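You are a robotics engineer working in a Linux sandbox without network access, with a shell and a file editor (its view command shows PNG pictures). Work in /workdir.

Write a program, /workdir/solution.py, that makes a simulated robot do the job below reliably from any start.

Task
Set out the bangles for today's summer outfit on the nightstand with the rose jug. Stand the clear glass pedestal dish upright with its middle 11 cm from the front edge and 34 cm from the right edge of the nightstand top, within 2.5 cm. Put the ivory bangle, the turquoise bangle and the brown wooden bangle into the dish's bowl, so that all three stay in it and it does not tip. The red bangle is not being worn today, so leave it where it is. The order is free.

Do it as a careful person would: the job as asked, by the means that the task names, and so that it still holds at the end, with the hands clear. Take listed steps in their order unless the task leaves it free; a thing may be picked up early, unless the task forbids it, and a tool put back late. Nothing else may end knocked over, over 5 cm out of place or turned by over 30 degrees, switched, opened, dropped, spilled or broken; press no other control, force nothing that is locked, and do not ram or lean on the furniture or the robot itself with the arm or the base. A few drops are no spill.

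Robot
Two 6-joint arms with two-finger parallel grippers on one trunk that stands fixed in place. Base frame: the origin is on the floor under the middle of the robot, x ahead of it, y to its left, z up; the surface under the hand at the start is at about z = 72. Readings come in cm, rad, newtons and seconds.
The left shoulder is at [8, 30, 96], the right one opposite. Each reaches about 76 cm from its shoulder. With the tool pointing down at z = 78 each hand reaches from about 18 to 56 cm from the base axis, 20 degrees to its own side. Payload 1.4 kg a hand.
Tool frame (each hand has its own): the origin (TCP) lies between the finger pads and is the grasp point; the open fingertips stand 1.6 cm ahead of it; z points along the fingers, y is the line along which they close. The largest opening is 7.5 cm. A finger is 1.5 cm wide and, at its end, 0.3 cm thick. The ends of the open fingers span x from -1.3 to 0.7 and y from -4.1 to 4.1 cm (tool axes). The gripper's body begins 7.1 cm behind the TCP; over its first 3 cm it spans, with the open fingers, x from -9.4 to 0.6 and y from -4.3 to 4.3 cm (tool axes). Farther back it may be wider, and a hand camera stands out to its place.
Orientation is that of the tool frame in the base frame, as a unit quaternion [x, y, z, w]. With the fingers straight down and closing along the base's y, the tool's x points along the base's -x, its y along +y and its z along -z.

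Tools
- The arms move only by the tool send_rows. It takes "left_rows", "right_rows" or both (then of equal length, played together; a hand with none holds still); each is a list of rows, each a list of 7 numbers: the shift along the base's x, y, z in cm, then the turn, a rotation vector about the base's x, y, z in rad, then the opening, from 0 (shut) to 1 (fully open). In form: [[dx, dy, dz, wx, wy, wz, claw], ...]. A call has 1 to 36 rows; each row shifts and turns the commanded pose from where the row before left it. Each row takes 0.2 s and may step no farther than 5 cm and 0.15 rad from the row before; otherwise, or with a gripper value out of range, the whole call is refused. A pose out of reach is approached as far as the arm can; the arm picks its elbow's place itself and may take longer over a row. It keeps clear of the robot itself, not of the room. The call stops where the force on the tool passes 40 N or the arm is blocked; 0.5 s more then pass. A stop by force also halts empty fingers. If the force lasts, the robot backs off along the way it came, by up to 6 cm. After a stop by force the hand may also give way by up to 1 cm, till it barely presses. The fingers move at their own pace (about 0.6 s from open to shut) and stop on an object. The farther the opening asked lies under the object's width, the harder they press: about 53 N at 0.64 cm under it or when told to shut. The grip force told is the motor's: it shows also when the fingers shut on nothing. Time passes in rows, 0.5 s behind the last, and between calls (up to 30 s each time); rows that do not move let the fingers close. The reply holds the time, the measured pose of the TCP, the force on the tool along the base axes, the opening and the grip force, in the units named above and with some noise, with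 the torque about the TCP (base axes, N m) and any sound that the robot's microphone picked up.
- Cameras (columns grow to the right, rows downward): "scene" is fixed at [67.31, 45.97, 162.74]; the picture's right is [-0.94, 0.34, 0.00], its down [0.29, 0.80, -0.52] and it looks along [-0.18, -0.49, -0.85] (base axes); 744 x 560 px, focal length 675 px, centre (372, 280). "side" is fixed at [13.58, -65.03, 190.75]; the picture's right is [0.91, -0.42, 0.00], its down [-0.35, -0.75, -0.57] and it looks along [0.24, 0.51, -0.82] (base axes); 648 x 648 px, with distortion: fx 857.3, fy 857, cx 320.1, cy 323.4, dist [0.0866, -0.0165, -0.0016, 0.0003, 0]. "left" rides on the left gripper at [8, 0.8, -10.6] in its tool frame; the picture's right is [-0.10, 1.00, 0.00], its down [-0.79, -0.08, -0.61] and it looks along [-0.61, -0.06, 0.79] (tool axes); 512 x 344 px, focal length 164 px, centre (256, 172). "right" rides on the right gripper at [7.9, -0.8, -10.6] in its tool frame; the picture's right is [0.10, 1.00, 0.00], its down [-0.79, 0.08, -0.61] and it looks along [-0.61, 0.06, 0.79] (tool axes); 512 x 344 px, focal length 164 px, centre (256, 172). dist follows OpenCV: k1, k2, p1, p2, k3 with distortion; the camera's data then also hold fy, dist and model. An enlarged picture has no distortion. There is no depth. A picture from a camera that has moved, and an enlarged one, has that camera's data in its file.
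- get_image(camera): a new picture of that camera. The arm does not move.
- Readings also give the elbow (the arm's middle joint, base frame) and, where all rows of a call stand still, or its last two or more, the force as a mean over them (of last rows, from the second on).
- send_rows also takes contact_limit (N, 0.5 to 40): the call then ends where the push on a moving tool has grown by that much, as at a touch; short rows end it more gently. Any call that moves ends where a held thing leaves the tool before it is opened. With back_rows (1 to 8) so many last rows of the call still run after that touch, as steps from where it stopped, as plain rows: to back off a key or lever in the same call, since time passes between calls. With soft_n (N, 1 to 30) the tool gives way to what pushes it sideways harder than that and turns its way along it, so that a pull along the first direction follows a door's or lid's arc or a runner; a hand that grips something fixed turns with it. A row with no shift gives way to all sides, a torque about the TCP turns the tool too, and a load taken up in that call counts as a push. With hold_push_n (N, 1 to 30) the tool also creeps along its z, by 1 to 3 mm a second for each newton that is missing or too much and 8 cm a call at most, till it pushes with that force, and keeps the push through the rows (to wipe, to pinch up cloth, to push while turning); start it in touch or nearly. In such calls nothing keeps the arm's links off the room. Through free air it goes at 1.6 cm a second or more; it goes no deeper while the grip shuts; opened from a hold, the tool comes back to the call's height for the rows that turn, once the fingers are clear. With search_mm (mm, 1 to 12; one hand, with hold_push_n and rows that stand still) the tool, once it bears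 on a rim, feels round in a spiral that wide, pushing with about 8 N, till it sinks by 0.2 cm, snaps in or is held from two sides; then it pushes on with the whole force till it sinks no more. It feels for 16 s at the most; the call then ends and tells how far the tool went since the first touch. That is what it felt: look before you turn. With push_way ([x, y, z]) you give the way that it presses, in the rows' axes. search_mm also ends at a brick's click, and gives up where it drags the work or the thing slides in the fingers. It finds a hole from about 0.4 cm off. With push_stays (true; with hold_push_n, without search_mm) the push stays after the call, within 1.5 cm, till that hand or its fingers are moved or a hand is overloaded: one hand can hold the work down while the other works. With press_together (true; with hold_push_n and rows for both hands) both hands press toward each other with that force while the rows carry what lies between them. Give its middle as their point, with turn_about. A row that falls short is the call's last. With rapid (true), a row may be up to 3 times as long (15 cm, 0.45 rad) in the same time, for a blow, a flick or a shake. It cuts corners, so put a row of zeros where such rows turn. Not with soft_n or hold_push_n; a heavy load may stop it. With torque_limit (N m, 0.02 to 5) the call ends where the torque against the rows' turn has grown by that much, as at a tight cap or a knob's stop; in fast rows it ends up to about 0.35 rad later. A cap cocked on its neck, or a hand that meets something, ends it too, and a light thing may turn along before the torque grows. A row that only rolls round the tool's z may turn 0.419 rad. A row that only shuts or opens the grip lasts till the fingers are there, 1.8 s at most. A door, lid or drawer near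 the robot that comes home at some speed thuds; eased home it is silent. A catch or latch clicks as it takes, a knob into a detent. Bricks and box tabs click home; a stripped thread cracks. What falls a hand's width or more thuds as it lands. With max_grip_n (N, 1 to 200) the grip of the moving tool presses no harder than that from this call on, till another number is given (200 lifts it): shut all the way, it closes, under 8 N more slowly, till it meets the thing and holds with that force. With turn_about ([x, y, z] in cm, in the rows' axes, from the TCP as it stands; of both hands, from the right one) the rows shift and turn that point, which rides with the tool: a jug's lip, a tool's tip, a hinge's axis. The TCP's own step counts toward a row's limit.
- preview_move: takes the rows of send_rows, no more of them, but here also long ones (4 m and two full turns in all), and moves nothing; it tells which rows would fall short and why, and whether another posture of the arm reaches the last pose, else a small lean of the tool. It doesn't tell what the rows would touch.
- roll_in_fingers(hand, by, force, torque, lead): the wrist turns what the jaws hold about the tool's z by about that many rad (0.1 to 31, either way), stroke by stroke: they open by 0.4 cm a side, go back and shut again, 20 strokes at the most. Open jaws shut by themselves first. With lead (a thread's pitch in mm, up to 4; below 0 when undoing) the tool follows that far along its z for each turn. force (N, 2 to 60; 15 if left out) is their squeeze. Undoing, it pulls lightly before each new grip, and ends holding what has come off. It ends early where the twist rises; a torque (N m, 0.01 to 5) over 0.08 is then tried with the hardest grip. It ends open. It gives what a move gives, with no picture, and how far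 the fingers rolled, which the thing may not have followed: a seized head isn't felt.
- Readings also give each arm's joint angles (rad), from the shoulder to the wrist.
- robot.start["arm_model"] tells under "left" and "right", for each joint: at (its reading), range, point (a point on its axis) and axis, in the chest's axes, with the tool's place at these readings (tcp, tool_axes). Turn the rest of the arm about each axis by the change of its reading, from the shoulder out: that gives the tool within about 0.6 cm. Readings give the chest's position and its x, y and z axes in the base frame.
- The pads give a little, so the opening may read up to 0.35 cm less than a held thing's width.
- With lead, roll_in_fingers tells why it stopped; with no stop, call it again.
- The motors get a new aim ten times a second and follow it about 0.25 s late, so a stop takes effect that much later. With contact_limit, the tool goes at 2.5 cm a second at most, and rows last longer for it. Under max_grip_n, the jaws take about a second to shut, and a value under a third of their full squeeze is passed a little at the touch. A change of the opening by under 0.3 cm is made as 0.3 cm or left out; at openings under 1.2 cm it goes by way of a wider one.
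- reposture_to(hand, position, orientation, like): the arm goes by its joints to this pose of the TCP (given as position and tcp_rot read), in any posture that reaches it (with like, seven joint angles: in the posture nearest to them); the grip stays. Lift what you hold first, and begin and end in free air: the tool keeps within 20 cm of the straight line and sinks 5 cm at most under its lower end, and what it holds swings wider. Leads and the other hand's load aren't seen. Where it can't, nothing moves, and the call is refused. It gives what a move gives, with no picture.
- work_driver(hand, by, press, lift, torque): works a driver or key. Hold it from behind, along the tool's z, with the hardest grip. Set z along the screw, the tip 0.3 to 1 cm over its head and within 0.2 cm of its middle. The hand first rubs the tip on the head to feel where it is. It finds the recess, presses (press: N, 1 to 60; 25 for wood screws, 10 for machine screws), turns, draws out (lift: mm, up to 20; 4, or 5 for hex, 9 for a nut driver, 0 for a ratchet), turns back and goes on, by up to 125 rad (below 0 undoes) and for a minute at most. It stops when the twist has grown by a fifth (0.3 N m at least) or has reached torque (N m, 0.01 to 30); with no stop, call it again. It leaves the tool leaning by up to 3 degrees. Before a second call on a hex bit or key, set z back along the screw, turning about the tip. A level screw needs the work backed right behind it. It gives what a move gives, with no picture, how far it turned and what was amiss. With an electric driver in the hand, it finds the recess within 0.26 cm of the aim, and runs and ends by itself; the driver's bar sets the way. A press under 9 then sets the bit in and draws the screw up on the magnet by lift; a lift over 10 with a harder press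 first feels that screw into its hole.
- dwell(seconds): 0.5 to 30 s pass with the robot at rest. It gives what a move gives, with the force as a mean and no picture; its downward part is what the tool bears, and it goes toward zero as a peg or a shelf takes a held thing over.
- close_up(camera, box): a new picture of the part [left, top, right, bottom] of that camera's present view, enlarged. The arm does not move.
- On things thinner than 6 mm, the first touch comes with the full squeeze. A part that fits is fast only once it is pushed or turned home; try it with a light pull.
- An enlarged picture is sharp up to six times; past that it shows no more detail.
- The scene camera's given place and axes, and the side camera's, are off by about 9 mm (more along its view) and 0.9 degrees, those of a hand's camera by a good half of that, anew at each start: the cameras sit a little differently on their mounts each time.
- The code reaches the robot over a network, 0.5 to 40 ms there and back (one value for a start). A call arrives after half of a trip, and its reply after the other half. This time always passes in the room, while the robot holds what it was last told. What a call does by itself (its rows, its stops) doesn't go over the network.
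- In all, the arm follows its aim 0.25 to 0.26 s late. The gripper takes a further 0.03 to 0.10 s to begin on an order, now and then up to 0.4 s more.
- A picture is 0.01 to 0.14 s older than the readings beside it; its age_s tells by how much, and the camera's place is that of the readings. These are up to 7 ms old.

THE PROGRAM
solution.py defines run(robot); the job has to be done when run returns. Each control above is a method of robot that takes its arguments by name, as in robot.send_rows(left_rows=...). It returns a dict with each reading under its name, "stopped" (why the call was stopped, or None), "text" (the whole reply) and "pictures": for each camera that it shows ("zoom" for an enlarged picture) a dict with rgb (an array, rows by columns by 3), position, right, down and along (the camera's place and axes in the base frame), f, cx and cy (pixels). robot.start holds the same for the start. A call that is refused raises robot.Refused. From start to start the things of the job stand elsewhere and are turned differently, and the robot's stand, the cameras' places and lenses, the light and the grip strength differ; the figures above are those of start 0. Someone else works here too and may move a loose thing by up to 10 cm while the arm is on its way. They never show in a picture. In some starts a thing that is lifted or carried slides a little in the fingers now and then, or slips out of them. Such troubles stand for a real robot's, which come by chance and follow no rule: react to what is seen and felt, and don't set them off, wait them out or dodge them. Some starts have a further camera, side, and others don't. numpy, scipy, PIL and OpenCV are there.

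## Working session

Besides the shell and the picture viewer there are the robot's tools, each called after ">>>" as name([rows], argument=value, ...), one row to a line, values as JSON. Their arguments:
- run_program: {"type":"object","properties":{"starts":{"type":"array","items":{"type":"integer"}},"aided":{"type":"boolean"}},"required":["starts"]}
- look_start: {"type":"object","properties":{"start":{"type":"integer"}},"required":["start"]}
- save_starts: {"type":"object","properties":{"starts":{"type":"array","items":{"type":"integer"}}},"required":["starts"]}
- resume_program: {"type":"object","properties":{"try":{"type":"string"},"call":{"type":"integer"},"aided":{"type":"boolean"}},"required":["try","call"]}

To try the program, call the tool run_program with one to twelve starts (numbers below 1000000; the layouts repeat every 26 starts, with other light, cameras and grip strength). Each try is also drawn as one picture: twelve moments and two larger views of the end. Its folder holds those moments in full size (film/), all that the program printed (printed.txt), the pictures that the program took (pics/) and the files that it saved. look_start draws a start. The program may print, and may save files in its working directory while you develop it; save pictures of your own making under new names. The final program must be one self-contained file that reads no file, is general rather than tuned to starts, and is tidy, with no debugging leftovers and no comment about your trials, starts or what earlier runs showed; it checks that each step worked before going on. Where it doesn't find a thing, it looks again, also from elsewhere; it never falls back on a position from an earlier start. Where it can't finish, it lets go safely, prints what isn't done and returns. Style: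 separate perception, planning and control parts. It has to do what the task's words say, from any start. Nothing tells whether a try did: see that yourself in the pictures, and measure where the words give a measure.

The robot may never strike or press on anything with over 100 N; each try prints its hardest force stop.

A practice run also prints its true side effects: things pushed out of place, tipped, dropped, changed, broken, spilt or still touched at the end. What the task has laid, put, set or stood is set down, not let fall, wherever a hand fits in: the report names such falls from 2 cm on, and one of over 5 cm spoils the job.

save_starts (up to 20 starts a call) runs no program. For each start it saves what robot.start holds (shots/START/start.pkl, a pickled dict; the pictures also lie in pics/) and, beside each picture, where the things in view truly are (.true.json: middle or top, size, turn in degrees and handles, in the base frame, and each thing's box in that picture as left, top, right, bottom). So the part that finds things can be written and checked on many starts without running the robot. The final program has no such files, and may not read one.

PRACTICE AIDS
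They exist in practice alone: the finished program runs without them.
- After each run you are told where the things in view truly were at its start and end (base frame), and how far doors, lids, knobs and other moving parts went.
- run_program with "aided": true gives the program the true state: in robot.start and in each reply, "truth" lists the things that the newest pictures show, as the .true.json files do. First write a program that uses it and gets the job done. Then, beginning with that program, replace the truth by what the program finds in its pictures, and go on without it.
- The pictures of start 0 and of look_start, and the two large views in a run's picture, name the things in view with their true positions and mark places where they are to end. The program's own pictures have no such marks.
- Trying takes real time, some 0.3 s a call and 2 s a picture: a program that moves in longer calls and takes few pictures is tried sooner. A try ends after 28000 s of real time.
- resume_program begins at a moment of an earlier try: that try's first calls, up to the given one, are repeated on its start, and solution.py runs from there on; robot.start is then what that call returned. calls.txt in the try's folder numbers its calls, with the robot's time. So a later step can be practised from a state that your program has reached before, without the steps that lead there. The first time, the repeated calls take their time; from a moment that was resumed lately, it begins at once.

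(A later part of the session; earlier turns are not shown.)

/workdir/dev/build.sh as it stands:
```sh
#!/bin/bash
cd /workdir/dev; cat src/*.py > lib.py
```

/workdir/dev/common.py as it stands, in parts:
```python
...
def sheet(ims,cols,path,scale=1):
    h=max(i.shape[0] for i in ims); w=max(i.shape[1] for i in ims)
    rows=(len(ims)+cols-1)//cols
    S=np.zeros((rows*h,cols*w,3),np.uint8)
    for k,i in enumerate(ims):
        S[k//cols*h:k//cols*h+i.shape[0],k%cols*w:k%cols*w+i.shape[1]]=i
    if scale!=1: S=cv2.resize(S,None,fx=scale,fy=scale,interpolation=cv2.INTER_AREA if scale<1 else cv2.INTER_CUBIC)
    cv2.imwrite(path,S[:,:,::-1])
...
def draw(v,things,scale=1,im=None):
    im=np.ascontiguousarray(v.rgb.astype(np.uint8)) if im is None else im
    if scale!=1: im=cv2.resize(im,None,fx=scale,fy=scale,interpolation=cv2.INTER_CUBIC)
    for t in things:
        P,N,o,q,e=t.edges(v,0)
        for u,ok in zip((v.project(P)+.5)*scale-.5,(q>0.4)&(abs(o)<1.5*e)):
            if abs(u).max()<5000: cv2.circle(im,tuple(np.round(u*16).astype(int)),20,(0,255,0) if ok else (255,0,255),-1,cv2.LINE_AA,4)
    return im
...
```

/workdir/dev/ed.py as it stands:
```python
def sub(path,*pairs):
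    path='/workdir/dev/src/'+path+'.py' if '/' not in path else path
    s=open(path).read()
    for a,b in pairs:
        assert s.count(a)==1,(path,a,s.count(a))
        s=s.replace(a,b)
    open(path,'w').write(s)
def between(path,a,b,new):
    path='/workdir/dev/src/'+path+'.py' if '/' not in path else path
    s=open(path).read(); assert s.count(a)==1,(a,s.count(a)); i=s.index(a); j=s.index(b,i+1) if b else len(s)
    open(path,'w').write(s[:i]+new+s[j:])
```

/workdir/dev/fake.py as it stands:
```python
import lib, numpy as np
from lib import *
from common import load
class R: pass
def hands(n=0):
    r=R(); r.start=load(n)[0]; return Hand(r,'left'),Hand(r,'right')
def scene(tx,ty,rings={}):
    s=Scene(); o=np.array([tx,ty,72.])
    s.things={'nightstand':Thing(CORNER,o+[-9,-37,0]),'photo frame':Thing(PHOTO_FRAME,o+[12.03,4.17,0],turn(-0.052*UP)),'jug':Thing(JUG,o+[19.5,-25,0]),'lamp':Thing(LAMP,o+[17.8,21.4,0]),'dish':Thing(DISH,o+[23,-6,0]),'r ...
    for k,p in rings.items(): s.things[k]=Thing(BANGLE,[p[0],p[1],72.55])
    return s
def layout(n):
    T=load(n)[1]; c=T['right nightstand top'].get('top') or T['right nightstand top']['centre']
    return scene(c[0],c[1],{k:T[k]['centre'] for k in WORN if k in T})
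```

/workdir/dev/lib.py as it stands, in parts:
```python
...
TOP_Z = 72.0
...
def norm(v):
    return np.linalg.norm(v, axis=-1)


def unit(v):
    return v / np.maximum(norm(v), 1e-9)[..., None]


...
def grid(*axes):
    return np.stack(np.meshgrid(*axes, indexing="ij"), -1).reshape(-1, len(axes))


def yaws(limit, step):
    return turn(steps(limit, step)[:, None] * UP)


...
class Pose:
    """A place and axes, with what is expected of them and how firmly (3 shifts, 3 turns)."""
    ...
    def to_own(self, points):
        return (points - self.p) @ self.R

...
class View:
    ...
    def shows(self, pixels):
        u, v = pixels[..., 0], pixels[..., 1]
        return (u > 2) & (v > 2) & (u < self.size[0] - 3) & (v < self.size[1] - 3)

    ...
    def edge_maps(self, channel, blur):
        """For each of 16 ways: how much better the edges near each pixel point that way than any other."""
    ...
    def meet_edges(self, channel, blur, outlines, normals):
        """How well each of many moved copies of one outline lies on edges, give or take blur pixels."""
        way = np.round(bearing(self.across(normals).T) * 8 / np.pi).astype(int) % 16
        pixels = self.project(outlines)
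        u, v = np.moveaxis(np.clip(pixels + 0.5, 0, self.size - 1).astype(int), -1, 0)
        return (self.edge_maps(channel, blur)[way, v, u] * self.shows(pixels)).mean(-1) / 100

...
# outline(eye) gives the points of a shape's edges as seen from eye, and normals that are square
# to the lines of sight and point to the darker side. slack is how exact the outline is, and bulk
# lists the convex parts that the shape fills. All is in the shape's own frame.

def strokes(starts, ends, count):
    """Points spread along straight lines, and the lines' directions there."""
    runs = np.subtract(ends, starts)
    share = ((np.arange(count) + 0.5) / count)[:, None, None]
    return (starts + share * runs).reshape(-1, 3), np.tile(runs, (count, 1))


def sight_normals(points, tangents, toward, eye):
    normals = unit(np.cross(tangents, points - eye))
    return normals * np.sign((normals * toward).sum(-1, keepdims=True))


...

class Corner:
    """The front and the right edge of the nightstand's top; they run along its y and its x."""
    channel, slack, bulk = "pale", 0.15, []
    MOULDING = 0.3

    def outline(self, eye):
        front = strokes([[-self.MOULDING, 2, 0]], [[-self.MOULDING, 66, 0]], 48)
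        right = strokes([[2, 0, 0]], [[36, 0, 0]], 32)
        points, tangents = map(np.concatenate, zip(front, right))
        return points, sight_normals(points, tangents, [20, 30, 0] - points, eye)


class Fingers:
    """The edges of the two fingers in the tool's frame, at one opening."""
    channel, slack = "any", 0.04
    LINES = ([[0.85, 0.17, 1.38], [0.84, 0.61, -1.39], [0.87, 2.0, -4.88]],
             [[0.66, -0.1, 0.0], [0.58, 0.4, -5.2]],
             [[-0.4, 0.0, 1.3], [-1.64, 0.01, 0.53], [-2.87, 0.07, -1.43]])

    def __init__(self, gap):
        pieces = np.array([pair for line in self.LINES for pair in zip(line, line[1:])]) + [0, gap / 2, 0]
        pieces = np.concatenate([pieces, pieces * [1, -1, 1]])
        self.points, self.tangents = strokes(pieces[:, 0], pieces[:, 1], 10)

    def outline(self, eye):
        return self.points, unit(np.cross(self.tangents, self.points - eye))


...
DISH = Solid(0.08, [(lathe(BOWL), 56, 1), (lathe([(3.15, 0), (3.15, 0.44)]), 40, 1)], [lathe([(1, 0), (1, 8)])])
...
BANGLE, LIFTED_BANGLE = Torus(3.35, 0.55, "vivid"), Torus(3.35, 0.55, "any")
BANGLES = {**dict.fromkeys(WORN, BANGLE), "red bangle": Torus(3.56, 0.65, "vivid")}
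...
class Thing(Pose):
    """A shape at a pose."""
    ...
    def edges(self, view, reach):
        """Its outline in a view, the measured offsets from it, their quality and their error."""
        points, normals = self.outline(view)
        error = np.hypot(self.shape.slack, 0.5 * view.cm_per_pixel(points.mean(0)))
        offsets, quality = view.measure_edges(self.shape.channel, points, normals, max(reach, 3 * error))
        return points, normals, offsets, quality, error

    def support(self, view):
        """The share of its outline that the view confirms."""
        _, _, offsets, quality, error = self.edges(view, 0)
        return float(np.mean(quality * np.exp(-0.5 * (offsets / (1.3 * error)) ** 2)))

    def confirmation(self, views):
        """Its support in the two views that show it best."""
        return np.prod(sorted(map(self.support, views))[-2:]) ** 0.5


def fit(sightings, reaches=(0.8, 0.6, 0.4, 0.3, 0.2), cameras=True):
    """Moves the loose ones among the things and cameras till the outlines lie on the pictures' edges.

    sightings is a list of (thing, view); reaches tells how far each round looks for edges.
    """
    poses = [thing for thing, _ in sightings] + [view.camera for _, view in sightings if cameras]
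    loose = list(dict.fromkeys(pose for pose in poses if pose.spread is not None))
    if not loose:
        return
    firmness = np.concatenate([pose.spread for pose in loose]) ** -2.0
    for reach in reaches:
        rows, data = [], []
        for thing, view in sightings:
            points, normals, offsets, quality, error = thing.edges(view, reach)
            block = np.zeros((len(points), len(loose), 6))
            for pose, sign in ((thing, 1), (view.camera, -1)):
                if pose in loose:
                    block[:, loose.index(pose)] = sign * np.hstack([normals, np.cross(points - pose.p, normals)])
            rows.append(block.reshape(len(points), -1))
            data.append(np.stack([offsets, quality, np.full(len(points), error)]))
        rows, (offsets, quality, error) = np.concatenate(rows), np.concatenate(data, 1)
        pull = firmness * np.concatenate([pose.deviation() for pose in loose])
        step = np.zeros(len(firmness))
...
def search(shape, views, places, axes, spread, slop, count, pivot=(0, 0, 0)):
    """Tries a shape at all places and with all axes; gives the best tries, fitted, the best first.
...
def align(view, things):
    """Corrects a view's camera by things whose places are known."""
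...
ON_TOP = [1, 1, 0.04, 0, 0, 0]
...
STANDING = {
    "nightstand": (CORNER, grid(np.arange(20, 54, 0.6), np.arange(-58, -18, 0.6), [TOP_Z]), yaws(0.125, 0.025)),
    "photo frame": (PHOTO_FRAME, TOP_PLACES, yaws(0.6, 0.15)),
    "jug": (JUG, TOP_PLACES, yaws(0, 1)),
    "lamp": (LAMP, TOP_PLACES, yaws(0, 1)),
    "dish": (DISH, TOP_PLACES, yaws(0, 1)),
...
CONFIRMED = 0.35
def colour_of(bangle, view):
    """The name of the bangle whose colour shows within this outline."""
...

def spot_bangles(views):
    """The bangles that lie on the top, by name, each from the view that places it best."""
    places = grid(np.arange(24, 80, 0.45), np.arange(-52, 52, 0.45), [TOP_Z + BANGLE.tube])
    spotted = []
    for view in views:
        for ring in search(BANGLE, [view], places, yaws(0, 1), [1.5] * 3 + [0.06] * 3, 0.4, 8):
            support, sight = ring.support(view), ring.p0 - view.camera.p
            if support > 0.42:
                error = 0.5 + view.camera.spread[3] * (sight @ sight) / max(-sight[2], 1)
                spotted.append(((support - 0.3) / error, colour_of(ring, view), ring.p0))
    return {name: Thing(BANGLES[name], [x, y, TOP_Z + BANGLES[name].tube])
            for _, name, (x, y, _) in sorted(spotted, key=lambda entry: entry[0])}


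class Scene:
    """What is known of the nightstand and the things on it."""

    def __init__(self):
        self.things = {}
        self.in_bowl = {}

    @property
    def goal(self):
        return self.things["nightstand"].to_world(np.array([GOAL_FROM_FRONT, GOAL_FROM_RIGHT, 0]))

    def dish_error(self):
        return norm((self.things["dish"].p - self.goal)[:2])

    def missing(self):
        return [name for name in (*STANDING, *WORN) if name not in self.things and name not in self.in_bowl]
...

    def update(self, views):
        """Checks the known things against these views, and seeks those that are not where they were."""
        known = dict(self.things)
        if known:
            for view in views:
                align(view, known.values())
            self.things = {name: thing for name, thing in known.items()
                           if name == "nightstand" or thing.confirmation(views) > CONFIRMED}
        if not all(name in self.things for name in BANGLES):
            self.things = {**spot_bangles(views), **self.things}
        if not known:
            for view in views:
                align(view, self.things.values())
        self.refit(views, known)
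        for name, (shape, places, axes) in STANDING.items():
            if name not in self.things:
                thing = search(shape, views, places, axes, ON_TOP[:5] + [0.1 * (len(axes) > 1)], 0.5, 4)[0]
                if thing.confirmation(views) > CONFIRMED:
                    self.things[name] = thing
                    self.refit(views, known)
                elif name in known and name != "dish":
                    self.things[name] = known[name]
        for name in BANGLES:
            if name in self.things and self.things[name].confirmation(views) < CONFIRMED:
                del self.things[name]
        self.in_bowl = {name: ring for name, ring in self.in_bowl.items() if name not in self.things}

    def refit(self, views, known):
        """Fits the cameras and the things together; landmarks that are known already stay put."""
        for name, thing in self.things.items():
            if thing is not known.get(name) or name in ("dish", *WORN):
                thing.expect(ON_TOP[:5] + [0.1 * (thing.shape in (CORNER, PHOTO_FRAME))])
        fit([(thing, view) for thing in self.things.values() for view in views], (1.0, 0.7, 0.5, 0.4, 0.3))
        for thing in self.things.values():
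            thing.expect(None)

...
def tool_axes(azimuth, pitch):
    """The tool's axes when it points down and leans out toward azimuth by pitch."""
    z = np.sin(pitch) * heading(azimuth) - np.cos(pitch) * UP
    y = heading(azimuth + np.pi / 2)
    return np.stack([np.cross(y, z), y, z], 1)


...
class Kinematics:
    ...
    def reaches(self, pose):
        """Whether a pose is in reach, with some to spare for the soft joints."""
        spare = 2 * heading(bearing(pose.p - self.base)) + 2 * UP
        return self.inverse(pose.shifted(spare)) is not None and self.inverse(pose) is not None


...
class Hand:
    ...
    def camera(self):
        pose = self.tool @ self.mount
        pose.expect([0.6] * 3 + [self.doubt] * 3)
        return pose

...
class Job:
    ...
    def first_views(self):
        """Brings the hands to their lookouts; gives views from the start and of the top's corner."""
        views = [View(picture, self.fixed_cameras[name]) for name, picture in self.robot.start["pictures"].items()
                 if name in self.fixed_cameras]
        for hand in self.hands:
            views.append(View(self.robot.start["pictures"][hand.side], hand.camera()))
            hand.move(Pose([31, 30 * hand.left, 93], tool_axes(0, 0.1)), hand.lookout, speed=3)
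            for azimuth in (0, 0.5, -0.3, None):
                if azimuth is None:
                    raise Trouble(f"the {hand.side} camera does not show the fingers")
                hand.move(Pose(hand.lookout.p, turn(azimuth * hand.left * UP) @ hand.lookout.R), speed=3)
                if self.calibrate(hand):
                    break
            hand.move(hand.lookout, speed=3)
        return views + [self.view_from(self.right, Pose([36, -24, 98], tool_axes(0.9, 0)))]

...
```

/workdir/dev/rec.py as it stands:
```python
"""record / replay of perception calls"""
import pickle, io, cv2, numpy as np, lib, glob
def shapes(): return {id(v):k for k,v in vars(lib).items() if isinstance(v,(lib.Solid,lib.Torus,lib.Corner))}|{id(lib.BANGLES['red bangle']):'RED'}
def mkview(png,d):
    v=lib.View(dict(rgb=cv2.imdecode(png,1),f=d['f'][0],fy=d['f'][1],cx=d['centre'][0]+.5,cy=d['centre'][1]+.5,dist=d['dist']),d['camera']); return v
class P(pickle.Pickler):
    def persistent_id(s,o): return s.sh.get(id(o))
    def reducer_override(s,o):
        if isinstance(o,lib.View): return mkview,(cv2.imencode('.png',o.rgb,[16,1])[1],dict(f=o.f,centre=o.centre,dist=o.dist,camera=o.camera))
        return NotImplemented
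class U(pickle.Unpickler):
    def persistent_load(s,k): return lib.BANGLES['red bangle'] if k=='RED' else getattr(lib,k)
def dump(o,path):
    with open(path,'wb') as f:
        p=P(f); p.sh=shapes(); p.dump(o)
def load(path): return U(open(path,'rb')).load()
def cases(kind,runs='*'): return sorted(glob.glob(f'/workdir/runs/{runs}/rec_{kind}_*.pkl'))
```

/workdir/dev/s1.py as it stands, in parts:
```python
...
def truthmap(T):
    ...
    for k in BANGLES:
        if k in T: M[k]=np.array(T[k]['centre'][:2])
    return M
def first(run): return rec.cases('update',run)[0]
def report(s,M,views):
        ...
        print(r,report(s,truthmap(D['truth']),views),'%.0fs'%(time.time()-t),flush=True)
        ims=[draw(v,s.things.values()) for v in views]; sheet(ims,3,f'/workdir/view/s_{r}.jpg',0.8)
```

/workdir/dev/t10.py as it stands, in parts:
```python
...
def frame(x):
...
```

View /workdir/view/s_015_start11.jpg

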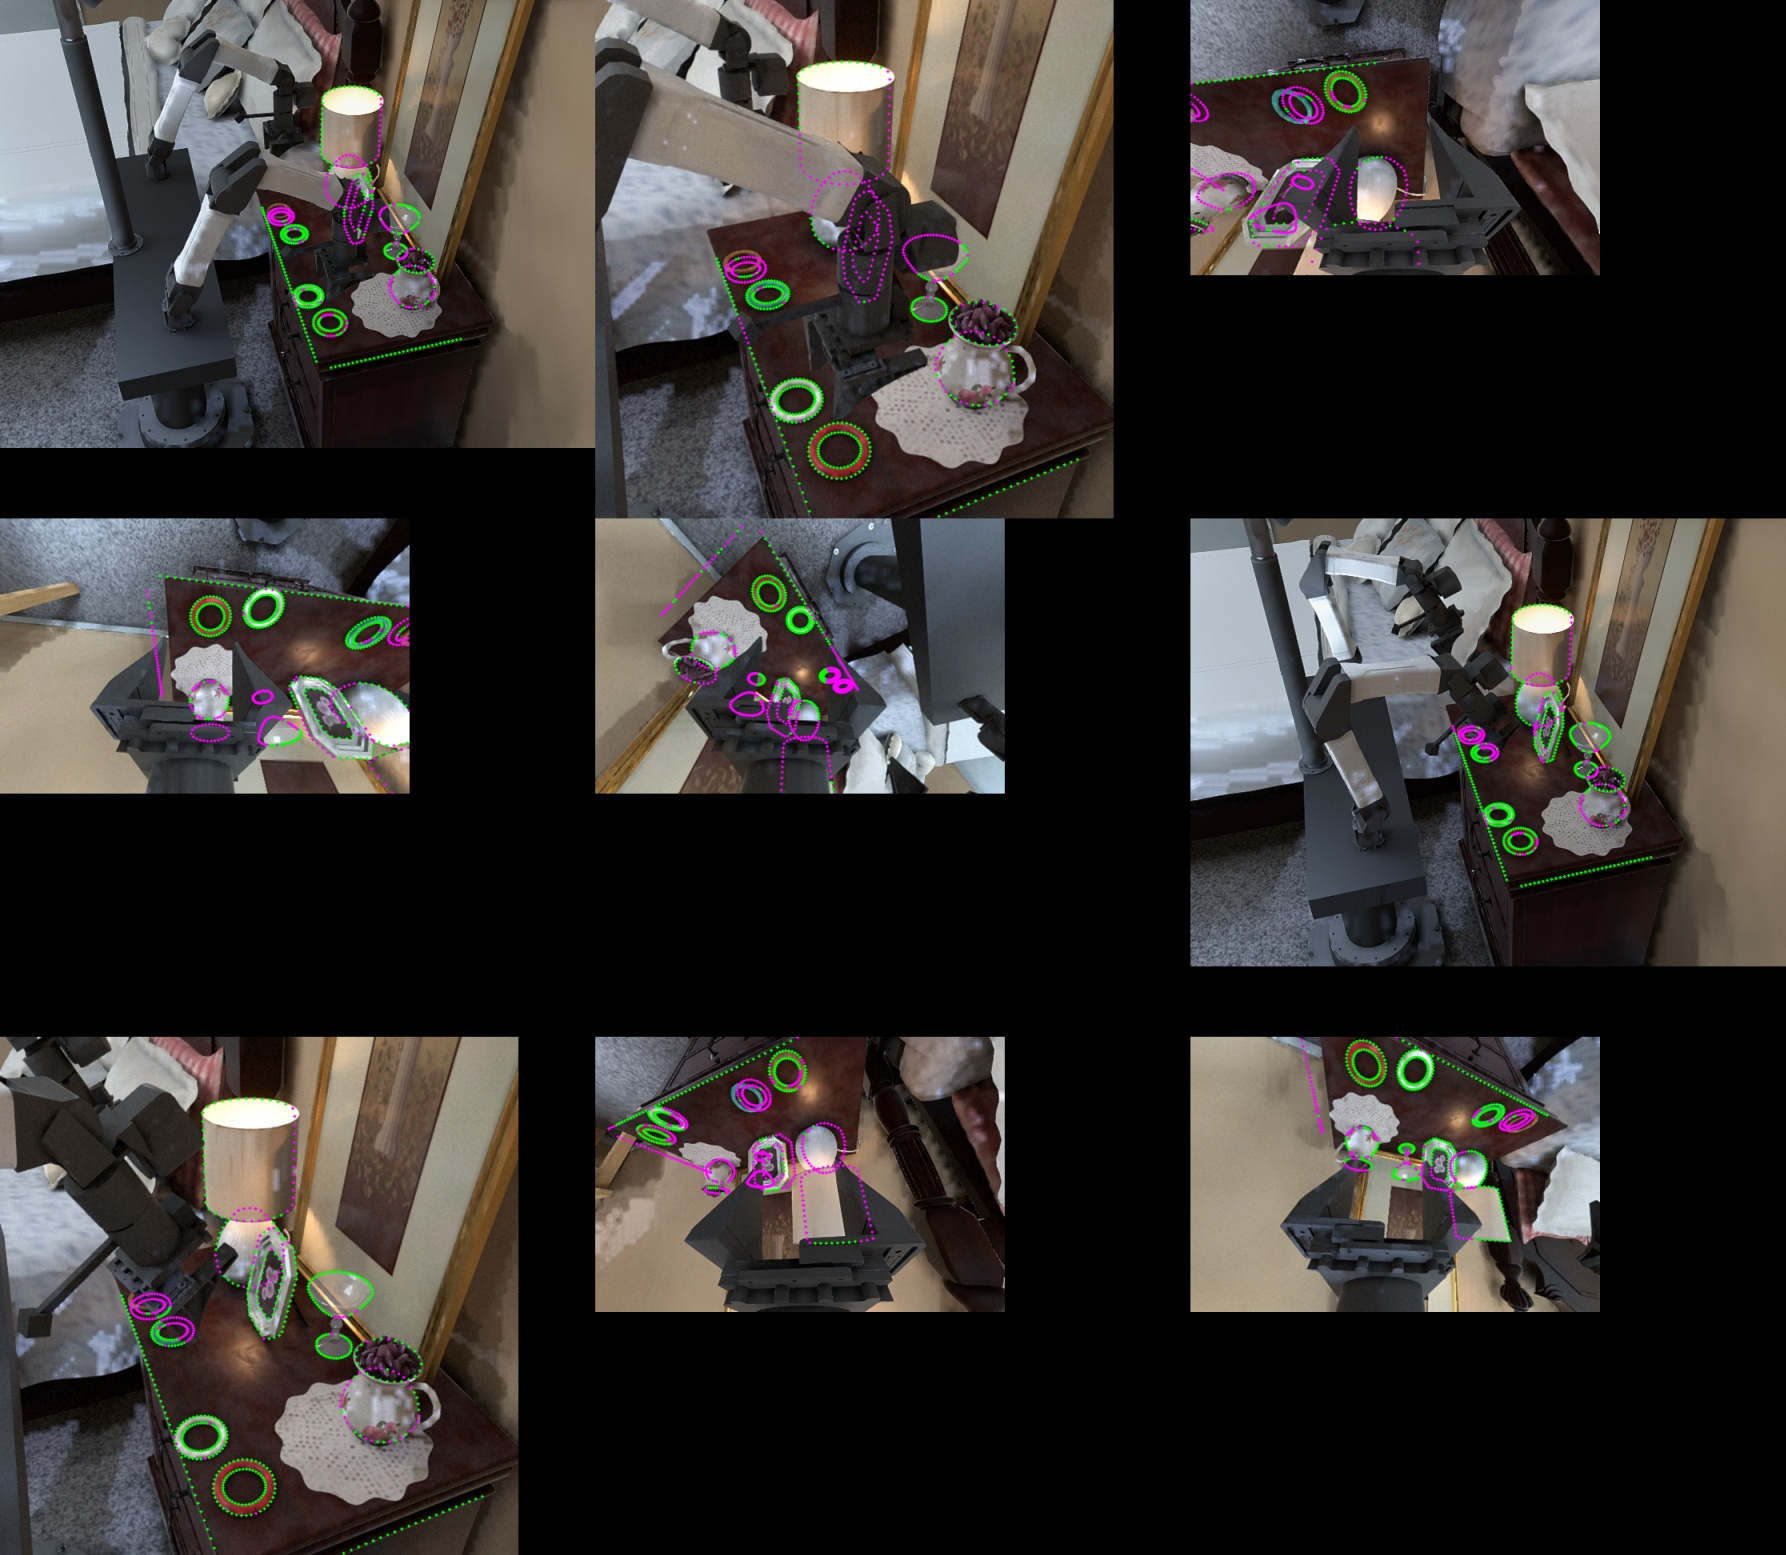

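```bash
cd /workdir/dev; python - <<'E'
from ed import *
sub('b_view',('''(self.edge_maps(channel, blur)[way, v, u] * self.shows(pixels)).mean(-1) / 100''','''(self.edge_maps(channel, blur)[way, v, u] * (self.shows(pixels) & normals.any(-1))).mean(-1) / 100'''))
sub('c_shapes',('''# to the lines of sight and point to the darker side. slack is how exact the outline is, and bulk
# lists the convex parts that the shape fills. All is in the shape's own frame.''','''# to the lines of sight and point to the darker side (zero for an edge that is not to be sought).
# slack is how exact the outline is, and bulk lists the convex parts that the shape fills. All is
# in the shape's own frame.'''))
between('c_shapes','class Corner:','class Fingers','''class Corner:
    """The front and the right edge of the nightstand's top; they run along its y and its x.

    An edge counts only from over the top: from outside, the mouldings under it look the same.
    """
    channel, slack, bulk = "pale", 0.15, []
    MOULDING = 0.3

    def outline(self, eye):
        front = strokes([[-self.MOULDING, 2, 0]], [[-self.MOULDING, 66, 0]], 48)
        right = strokes([[2, 0, 0]], [[36, 0, 0]], 32)
        points, tangents = map(np.concatenate, zip(front, right))
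        counts = np.repeat(eye[:2] > 0, (48, 32))
        return points, counts[:, None] * sight_normals(points, tangents, [20, 30, 0] - points, eye)


''')
sub('d_fit',('''        """Its support in the two views that show it best."""
        return np.prod(sorted(map(self.support, views))[-2:]) ** 0.5
''','''        """Its support from the two cameras that show it best."""
        supports = {view.camera: self.support(view) for view in sorted(views, key=self.support)}
        return np.prod(sorted(supports.values())[-2:]) ** 0.5


class Sight:
    """The line along which a camera saw the middle of a thing."""

    def __init__(self, camera, point):
        self.camera, self.way = camera, unit(camera.to_own(point))


def miss(thing, sight, _):
    """Like Thing.edges, for how far a line of sight passes from a thing's middle."""
    side = unit(np.cross(sight.way, [1, 0, 0]))
    normals = np.stack([side, np.cross(sight.way, side)]) @ sight.camera.R.T
    return np.tile(thing.p, (2, 1)), normals, normals @ (sight.camera.p - thing.p), np.ones(2), 0.25
'''),
('reaches=(0.8, 0.6, 0.4, 0.3, 0.2), cameras=True):','reaches, cameras=True, measure=Thing.edges):'),
('= thing.edges(view, reach)\n            block','= measure(thing, view, reach)\n            block'))
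between('e_survey','def spot_bangles','class Scene','''def spot_bangles(views):
    """The bangles that lie on the top, the clearest first, each with its name."""
    places = grid(np.arange(24, 80, 0.45), np.arange(-52, 52, 0.45), [TOP_Z + BANGLE.tube])
    spread = ON_TOP if len(views) > 1 else [1.5] * 3 + [0.06] * 3
    rings = search(BANGLE, views, places, yaws(0, 1), spread, 0.4, 8)
    shown = [(ring, max(views, key=ring.support)) for ring in rings]
    return [(colour_of(ring, view), ring) for ring, view in shown if ring.support(view) > 0.42]


def lying_bangle(name, place):
    return Thing(BANGLES[name], [*place[:2], TOP_Z + BANGLES[name].tube], spread=[9, 9, 0, 0, 0, 0])


def first_bangles(views):
    """Finds the bangles in each view alone, and corrects the cameras till their lines of sight meet."""
    spots = [(name, ring, view) for view in views for name, ring in spot_bangles([view])]
    bangles, sightings = {}, []
    for name in {name for name, _, _ in spots}:
        named = [(ring, view) for other, ring, view in spots if other == name]
        places = np.array([ring.p0 for ring, _ in named])
        supports = np.array([ring.support(view) - 0.3 for ring, view in named])
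        middle = places[(np.exp(-(norm(places - places[:, None]) / 5) ** 2) @ supports).argmax()]
        bangles[name] = lying_bangle(name, middle)
        sightings += [(bangles[name], Sight(view.camera, ring.p)) for ring, view in named if norm(ring.p0 - middle) < 10]
    fit(sightings, (10, 8, 5, 3, 2), measure=miss)
    return bangles


''')
between('e_survey','    def update(self','    def refit','''    def update(self, views):
        """Checks the known things against these views, and seeks those that are not where they were."""
        known = dict(self.things)
        things = known or first_bangles(views)
        for view in views:
            align(view, things.values())
        self.things = {name: thing for name, thing in things.items()
                       if name == "nightstand" or thing.confirmation(views) > CONFIRMED}
        self.refit(views, known)
        for name, (shape, places, axes) in STANDING.items():
            if name not in self.things:
                thing = search(shape, views, places, axes, ON_TOP[:5] + [0.1 * (len(axes) > 1)], 0.5, 4)[0]
                if thing.confirmation(views) > CONFIRMED:
                    self.things[name] = thing
                    self.refit(views, known)
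                elif name in known and name != "dish":
                    self.things[name] = known[name]
        if not all(name in self.things for name in BANGLES):
            for name, ring in spot_bangles(views):
                if name not in self.things and ring.confirmation(views) > CONFIRMED:
                    self.things[name] = lying_bangle(name, ring.p)
                    self.in_bowl.pop(name, None)
            self.refit(views, known)

''')
E
./build.sh; python s1.py '013_*' '015_*'
```

```text
013_start15 off   0.1   0.1 rot -0.2 goal  0.06  0.19 |nig 0.2/0.42 pho 0.1/0.76 jug 0.0/0.56 lam 0.1/0.57 dis 0.1/0.59 ivo 0.0/0.92 tur 0.0/0.81 woo 0.0/0.76 red 0.0/0.91 17s
013_start17 off  -0.2  -0.3 rot -0.5 goal  0.14  0.13 |nig 0.2/0.50 pho 0.0/0.71 jug 0.1/0.49 lam 0.2/0.49 dis 0.1/0.42 ivo 0.0/0.91 tur 0.1/0.80 woo 0.1/0.76 red 0.0/0.90 19s
013_start19 off   0.8  -0.2 rot -0.2 goal   nan  0.00 |pho 0.0/0.78 jug 0.0/0.56 lam 0.0/0.59 dis 0.0/0.45 ivo 0.0/0.94 tur 0.0/0.89 woo 0.1/0.84 red 0.0/0.90 MISSING ['nightstand'] 18s
013_start21 off  -0.3   0.2 rot -0.0 goal   nan  0.00 |pho 0.0/0.82 jug 0.0/0.53 lam 0.1/0.51 dis 0.0/0.59 ivo 0.0/0.87 tur 0.0/0.86 woo 0.1/0.79 red 0.0/0.84 MISSING ['nightstand'] 17s
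013_start23 off  -0.2  -0.4 rot -0.0 goal -0.03 -0.01 |nig 0.0/0.58 pho 0.1/0.66 jug 0.2/0.49 lam 0.1/0.51 ivo 0.1/0.92 tur 0.1/0.82 woo 0.1/0.75 red 0.2/0.83 MISSING ['dish'] 19s
013_start4 off  -0.2  -0.3 rot  0.0 goal  0.07  0.25 |nig 0.3/0.77 pho 0.0/0.77 jug 0.0/0.56 lam 0.1/0.57 dis 0.0/0.70 ivo 0.0/0.91 tur 0.0/0.87 woo 0.1/0.75 red 0.0/0.91 19s
013_start5 off   0.0  -0.1 rot -0.0 goal  0.14  0.22 |nig 0.3/0.41 pho 0.1/0.72 jug 0.1/0.57 lam 0.1/0.55 dis 0.0/0.54 ivo 0.1/0.95 tur 0.1/0.89 woo 0.1/0.79 red 0.1/0.93 18s
013_start7 off   0.1  -0.1 rot -0.1 goal  0.15  0.23 |nig 0.3/0.38 pho 0.1/0.78 jug 0.1/0.51 lam 0.0/0.56 dis 0.0/0.59 ivo 0.0/0.94 tur 0.0/0.90 woo 0.1/0.82 red 0.0/0.93 19s
015_start11 off  -0.2  -0.2 rot -0.2 goal   nan  0.00 |pho 0.0/0.74 jug 0.1/0.47 lam 0.1/0.49 dis 0.1/0.68 ivo 0.0/0.91 tur 0.1/0.81 woo 0.1/0.80 red 0.1/0.91 MISSING ['nightstand'] 19s
015_start15 off  -0.3   0.1 rot  0.0 goal  0.03  0.19 |nig 0.2/0.62 pho 0.1/0.77 jug 0.0/0.56 lam 0.1/0.59 dis 0.1/0.59 ivo 0.0/0.92 tur 0.0/0.82 woo 0.0/0.77 red 0.0/0.90 18s
015_start19 off   0.9  -0.1 rot -0.2 goal   nan  0.00 |pho 0.0/0.78 jug 0.1/0.55 lam 0.1/0.59 dis 0.0/0.46 ivo 0.0/0.95 tur 0.0/0.90 woo 0.1/0.84 red 0.0/0.91 MISSING ['nightstand'] 18s
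015_start23 off   0.3  -0.2 rot  0.1 goal  0.11  0.14 |nig 0.2/0.57 pho 0.1/0.67 jug 0.0/0.49 lam 0.1/0.52 dis 0.0/0.57 ivo 0.0/0.91 tur 0.0/0.82 woo 0.0/0.72 red 0.0/0.82 17s
015_start6 off   0.0   0.1 rot -0.2 goal   nan  0.00 |pho 0.0/0.79 jug 0.1/0.55 lam 0.1/0.45 dis 0.1/0.54 ivo 0.1/0.94 tur 0.1/0.90 woo 0.1/0.88 red 0.1/0.94 MISSING ['nightstand'] 18s
015_start9 off  -0.5  -0.2 rot  0.1 goal  0.18  0.19 |nig 0.2/0.38 pho 0.2/0.68 jug 0.0/0.50 lam 0.0/0.50 dis 0.0/0.63 ivo 0.0/0.94 tur 0.0/0.86 woo 0.1/0.79 red 0.0/0.93 18s
```

```bash
cd /workdir/dev; python - <<'E'
from ed import *
sub('c_shapes',('counts = np.repeat(eye[:2] > 0, (48, 32))','counts = np.repeat([True, eye[1] > 0], (48, 32))'),
('An edge counts only from over the top: from outside, the mouldings under it look the same.','The right edge counts only from over the top: from outside, the moulding under it looks the same.'))
sub('h_hand',('Pose([36, -24, 98], tool_axes(0.9, 0))','Pose([45, -24, 99], tool_axes(0.9, 0.1))'))
E
./build.sh; cat > s2.py <<'E'
from s1 import *
from fake import hands
print(hands()[1].kinematics.reaches(Pose([45, -24, 99], tool_axes(0.9, 0.1))))
for r in sys.argv[1:]:
    D=rec.load(first(r)); s,views=D['args'][:2]; s.update(views); M=truthmap(D['truth'])
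    print(r,report(s,M,views))
    off=s.things['red bangle'].p[:2]-M['red bangle']
    d=s.things.get('dish') or Thing(DISH,[*(M['dish']+off),72],spread=ON_TOP)
    if d.spread is not None: fit([(d,v) for v in views],(1,.6,.4,.3),False)
    for k,t in {**s.things,'dish':d}.items(): print('  %-12s'%k[:12],np.array([t.support(v) for v in views]))
    sheet([draw(v,[*s.things.values(),d]) for v in views],3,f'/workdir/view/s_{r}.jpg',0.8)
E
python s2.py 013_start23 013_start17 015_start11
```

```text
False
013_start23 off   0.2   0.1 rot  0.6 goal -0.11 -0.02 |nig 0.1/0.75 pho 0.0/0.70 jug 0.1/0.50 lam 0.1/0.51 ivo 0.0/0.91 tur 0.0/0.82 woo 0.1/0.74 red 0.1/0.84 MISSING ['dish']
  red bangle   [0.07 0.74 0.05 0.82 0.85 0.11 0.74 0.78 0.79]
  ivory bangle [0.03 0.83 0.72 0.85 0.91 0.05 0.83 0.91 0.86]
  nightstand   [0.33 0.62 0.43 0.74 0.63 0.42 0.77 0.65 0.71]
  photo frame  [0.62 0.16 0.57 0.71 0.4  0.61 0.16 0.68 0.54]
  jug          [0.25 0.49 0.35 0.21 0.42 0.25 0.51 0.41 0.49]
  lamp         [0.09 0.51 0.21 0.25 0.16 0.13 0.5  0.48 0.5 ]
  turquoise ba [0.07 0.09 0.81 0.61 0.32 0.08 0.73 0.83 0.72]
  wooden bangl [0.02 0.44 0.49 0.05 0.   0.04 0.67 0.4  0.81]
  dish         [0.05 0.15 0.11 0.08 0.19 0.05 0.17 0.02 0.4 ]
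013_start17 off  -0.4  -0.1 rot -0.3 goal -0.02  0.07 |nig 0.1/0.76 pho 0.0/0.71 jug 0.1/0.49 lam 0.2/0.49 dis 0.0/0.41 ivo 0.0/0.91 tur 0.0/0.80 woo 0.1/0.75 red 0.0/0.90
  turquoise ba [0.1  0.65 0.55 0.7  0.8  0.1  0.73 0.78 0.79]
  red bangle   [0.07 0.82 0.15 0.79 0.89 0.09 0.84 0.82 0.91]
  ivory bangle [0.06 0.85 0.59 0.88 0.88 0.06 0.85 0.91 0.9 ]
  nightstand   [0.04 0.57 0.43 0.61 0.54 0.05 0.75 0.63 0.77]
  photo frame  [0.15 0.17 0.44 0.61 0.34 0.15 0.18 0.83 0.42]
  jug          [0.19 0.47 0.44 0.08 0.26 0.18 0.49 0.49 0.41]
  lamp         [0.37 0.52 0.25 0.12 0.1  0.35 0.53 0.45 0.43]
  dish         [0.09 0.31 0.06 0.23 0.3  0.09 0.31 0.08 0.55]
  wooden bangl [0.03 0.65 0.57 0.   0.08 0.03 0.77 0.48 0.73]
015_start11 off  -0.5  -0.5 rot -1.5 goal -0.14  0.08 |nig 0.1/0.69 pho 0.0/0.71 jug 0.2/0.47 lam 0.1/0.49 ivo 0.0/0.92 tur 0.0/0.82 woo 0.0/0.75 red 0.1/0.91 MISSING ['dish']
  turquoise ba [0.21 0.75 0.78 0.76 0.31 0.14 0.37 0.85 0.79]
  red bangle   [0.07 0.83 0.   0.92 0.87 0.06 0.84 0.71 0.91]
  ivory bangle [0.08 0.84 0.07 0.92 0.9  0.08 0.84 0.89 0.92]
  nightstand   [0.16 0.44 0.36 0.7  0.52 0.13 0.51 0.59 0.68]
  photo frame  [0.15 0.03 0.53 0.65 0.36 0.31 0.69 0.72 0.51]
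  jug          [0.17 0.48 0.25 0.2  0.38 0.18 0.48 0.45 0.43]
  lamp         [0.39 0.28 0.26 0.17 0.16 0.49 0.42 0.49 0.46]
  wooden bangl [0.42 0.66 0.73 0.1  0.01 0.15 0.25 0.69 0.77]
  dish         [0.04 0.49 0.04 0.16 0.2  0.07 0.73 0.02 0.56]
```

```bash
cd /workdir/dev; python - <<'E'
from ed import *
sub('e_survey',('''def lying_bangle(name, place):
    return Thing(BANGLES[name], [*place[:2], TOP_Z + BANGLES[name].tube], spread=[9, 9, 0, 0, 0, 0])''','''def lying_bangle(name, place, spread=None):
    return Thing(BANGLES[name], [*place[:2], TOP_Z + BANGLES[name].tube], spread=spread)'''),
('for name in {name for name, _, _ in spots}:','for name in dict.fromkeys(name for name, _, _ in spots):'),
('lying_bangle(name, middle)','lying_bangle(name, middle, [9, 9, 0, 0, 0, 0])'),
('    return bangles\n','    return {name: lying_bangle(name, ring.p) for name, ring in bangles.items()}\n'))
E
./build.sh; python - <<'E'
from fake import *
K=hands()[1].kinematics
print(K.range.T)
for p in ([45,-24,99],[42,-24,97],[45,-24,96],[44,-28,98]):
  for az,pi in ((0.9,0.1),(0.9,0.2),(1.3,0.1),(1.3,0.3),(0,0.2)):
    P=Pose(p,tool_axes(az,pi)); print(p,az,pi,K.reaches(P),(P@hands()[1].mount).p.round(1))
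E
python s1.py '013_*' '015_*'
```

```text
[[-2.52 -1.48  0.09 -1.48  0.09 -2.  ]
 [ 2.96  2.    2.99  1.48  3.05  2.  ]]
[45, -24, 99] 0.9 0.1 False [ 40.1 -31.5 108.8]
[45, -24, 99] 0.9 0.2 False [ 39.5 -32.2 107.8]
[45, -24, 99] 1.3 0.1 False [ 43.4 -32.8 108.8]
[45, -24, 99] 1.3 0.3 False [ 42.9 -34.5 106.8]
[45, -24, 99] 0 0.2 True [ 35.1 -24.8 107.8]
[42, -24, 97] 0.9 0.1 True [ 37.1 -31.5 106.8]
[42, -24, 97] 0.9 0.2 True [ 36.5 -32.2 105.8]
[42, -24, 97] 1.3 0.1 True [ 40.4 -32.8 106.8]
[42, -24, 97] 1.3 0.3 True [ 39.9 -34.5 104.8]
[42, -24, 97] 0 0.2 True [ 32.1 -24.8 105.8]
[45, -24, 96] 0.9 0.1 True [ 40.1 -31.5 105.8]
[45, -24, 96] 0.9 0.2 True [ 39.5 -32.2 104.8]
[45, -24, 96] 1.3 0.1 False [ 43.4 -32.8 105.8]
[45, -24, 96] 1.3 0.3 True [ 42.9 -34.5 103.8]
[45, -24, 96] 0 0.2 True [ 35.1 -24.8 104.8]
[44, -28, 98] 0.9 0.1 False [ 39.1 -35.5 107.8]
[44, -28, 98] 0.9 0.2 True [ 38.5 -36.2 106.8]
[44, -28, 98] 1.3 0.1 False [ 42.4 -36.8 107.8]
[44, -28, 98] 1.3 0.3 True [ 41.9 -38.5 105.8]
[44, -28, 98] 0 0.2 True [ 34.1 -28.8 106.8]
013_start15 off   0.0  -0.1 rot -0.2 goal -0.01  0.13 |nig 0.1/0.62 pho 0.0/0.80 jug 0.0/0.56 lam 0.1/0.58 dis 0.0/0.60 ivo 0.0/0.92 tur 0.0/0.82 woo 0.1/0.76 red 0.0/0.91 18s
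013_start17 off  -0.2  -0.2 rot -0.5 goal  0.01  0.13 |nig 0.2/0.76 pho 0.1/0.73 jug 0.1/0.50 lam 0.1/0.53 dis 0.0/0.64 ivo 0.1/0.91 tur 0.0/0.79 woo 0.1/0.75 red 0.1/0.90 18s
013_start19 off   0.8  -0.1 rot -0.2 goal -0.11  0.18 |nig 0.1/0.76 pho 0.0/0.78 jug 0.1/0.56 lam 0.1/0.59 dis 0.0/0.46 ivo 0.1/0.94 tur 0.0/0.89 woo 0.0/0.84 red 0.1/0.90 19s
013_start21 off  -0.4   0.2 rot -0.1 goal -0.15  0.03 |nig 0.1/0.65 pho 0.0/0.82 jug 0.1/0.53 lam 0.1/0.51 dis 0.0/0.59 ivo 0.0/0.87 tur 0.0/0.86 woo 0.0/0.79 red 0.1/0.84 19s
013_start23 off  -0.1  -0.2 rot  0.2 goal -0.09  0.01 |nig 0.1/0.75 pho 0.1/0.66 jug 0.1/0.50 lam 0.1/0.53 dis 0.1/0.55 ivo 0.0/0.91 tur 0.0/0.81 woo 0.0/0.73 red 0.0/0.84 19s
013_start4 off  -0.2  -0.2 rot  0.1 goal  0.03  0.18 |nig 0.2/0.77 pho 0.0/0.77 jug 0.0/0.56 lam 0.1/0.58 dis 0.0/0.70 ivo 0.0/0.91 tur 0.0/0.87 woo 0.1/0.75 red 0.0/0.91 19s
013_start5 off  -0.0  -0.1 rot -0.1 goal -0.07  0.07 |nig 0.1/0.66 pho 0.1/0.72 jug 0.1/0.57 lam 0.1/0.56 dis 0.0/0.54 ivo 0.0/0.95 tur 0.1/0.89 woo 0.0/0.79 red 0.0/0.93 20s
013_start7 off   0.0  -0.1 rot -0.2 goal -0.02  0.11 |nig 0.1/0.64 pho 0.1/0.78 jug 0.1/0.51 lam 0.0/0.56 dis 0.0/0.58 ivo 0.0/0.94 tur 0.0/0.90 woo 0.1/0.82 red 0.0/0.93 19s
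015_start11 off  -0.3   0.1 rot  0.1 goal -0.11  0.10 |nig 0.1/0.68 pho 0.0/0.74 jug 0.1/0.47 lam 0.1/0.49 dis 0.1/0.68 ivo 0.0/0.91 tur 0.1/0.81 woo 0.1/0.80 red 0.1/0.91 20s
015_start15 off   0.0  -0.1 rot -0.2 goal -0.01  0.14 |nig 0.1/0.62 pho 0.0/0.80 jug 0.0/0.56 lam 0.0/0.60 dis 0.1/0.59 ivo 0.0/0.92 tur 0.0/0.84 woo 0.1/0.76 red 0.0/0.90 19s
015_start19 off   0.9  -0.1 rot -0.3 goal -0.11  0.15 |nig 0.1/0.75 pho 0.0/0.78 jug 0.1/0.55 lam 0.1/0.59 dis 0.0/0.45 ivo 0.1/0.94 tur 0.0/0.90 woo 0.0/0.84 red 0.1/0.91 19s
015_start23 off  -0.1  -0.1 rot  0.1 goal -0.09  0.04 |nig 0.1/0.75 pho 0.1/0.65 jug 0.1/0.49 lam 0.1/0.53 dis 0.1/0.57 ivo 0.0/0.91 tur 0.0/0.81 woo 0.0/0.71 red 0.0/0.82 19s
015_start6 off  -0.0  -0.1 rot -0.2 goal -0.10  0.12 |nig 0.1/0.65 pho 0.0/0.80 jug 0.1/0.56 lam 0.1/0.53 dis 0.1/0.54 ivo 0.1/0.95 tur 0.0/0.90 woo 0.1/0.87 red 0.1/0.94 19s
015_start9 off  -0.6  -0.2 rot -0.0 goal -0.02  0.10 |nig 0.1/0.74 pho 0.1/0.68 jug 0.1/0.49 lam 0.0/0.51 dis 0.0/0.63 ivo 0.0/0.94 tur 0.0/0.87 woo 0.1/0.79 red 0.0/0.93 19s
```

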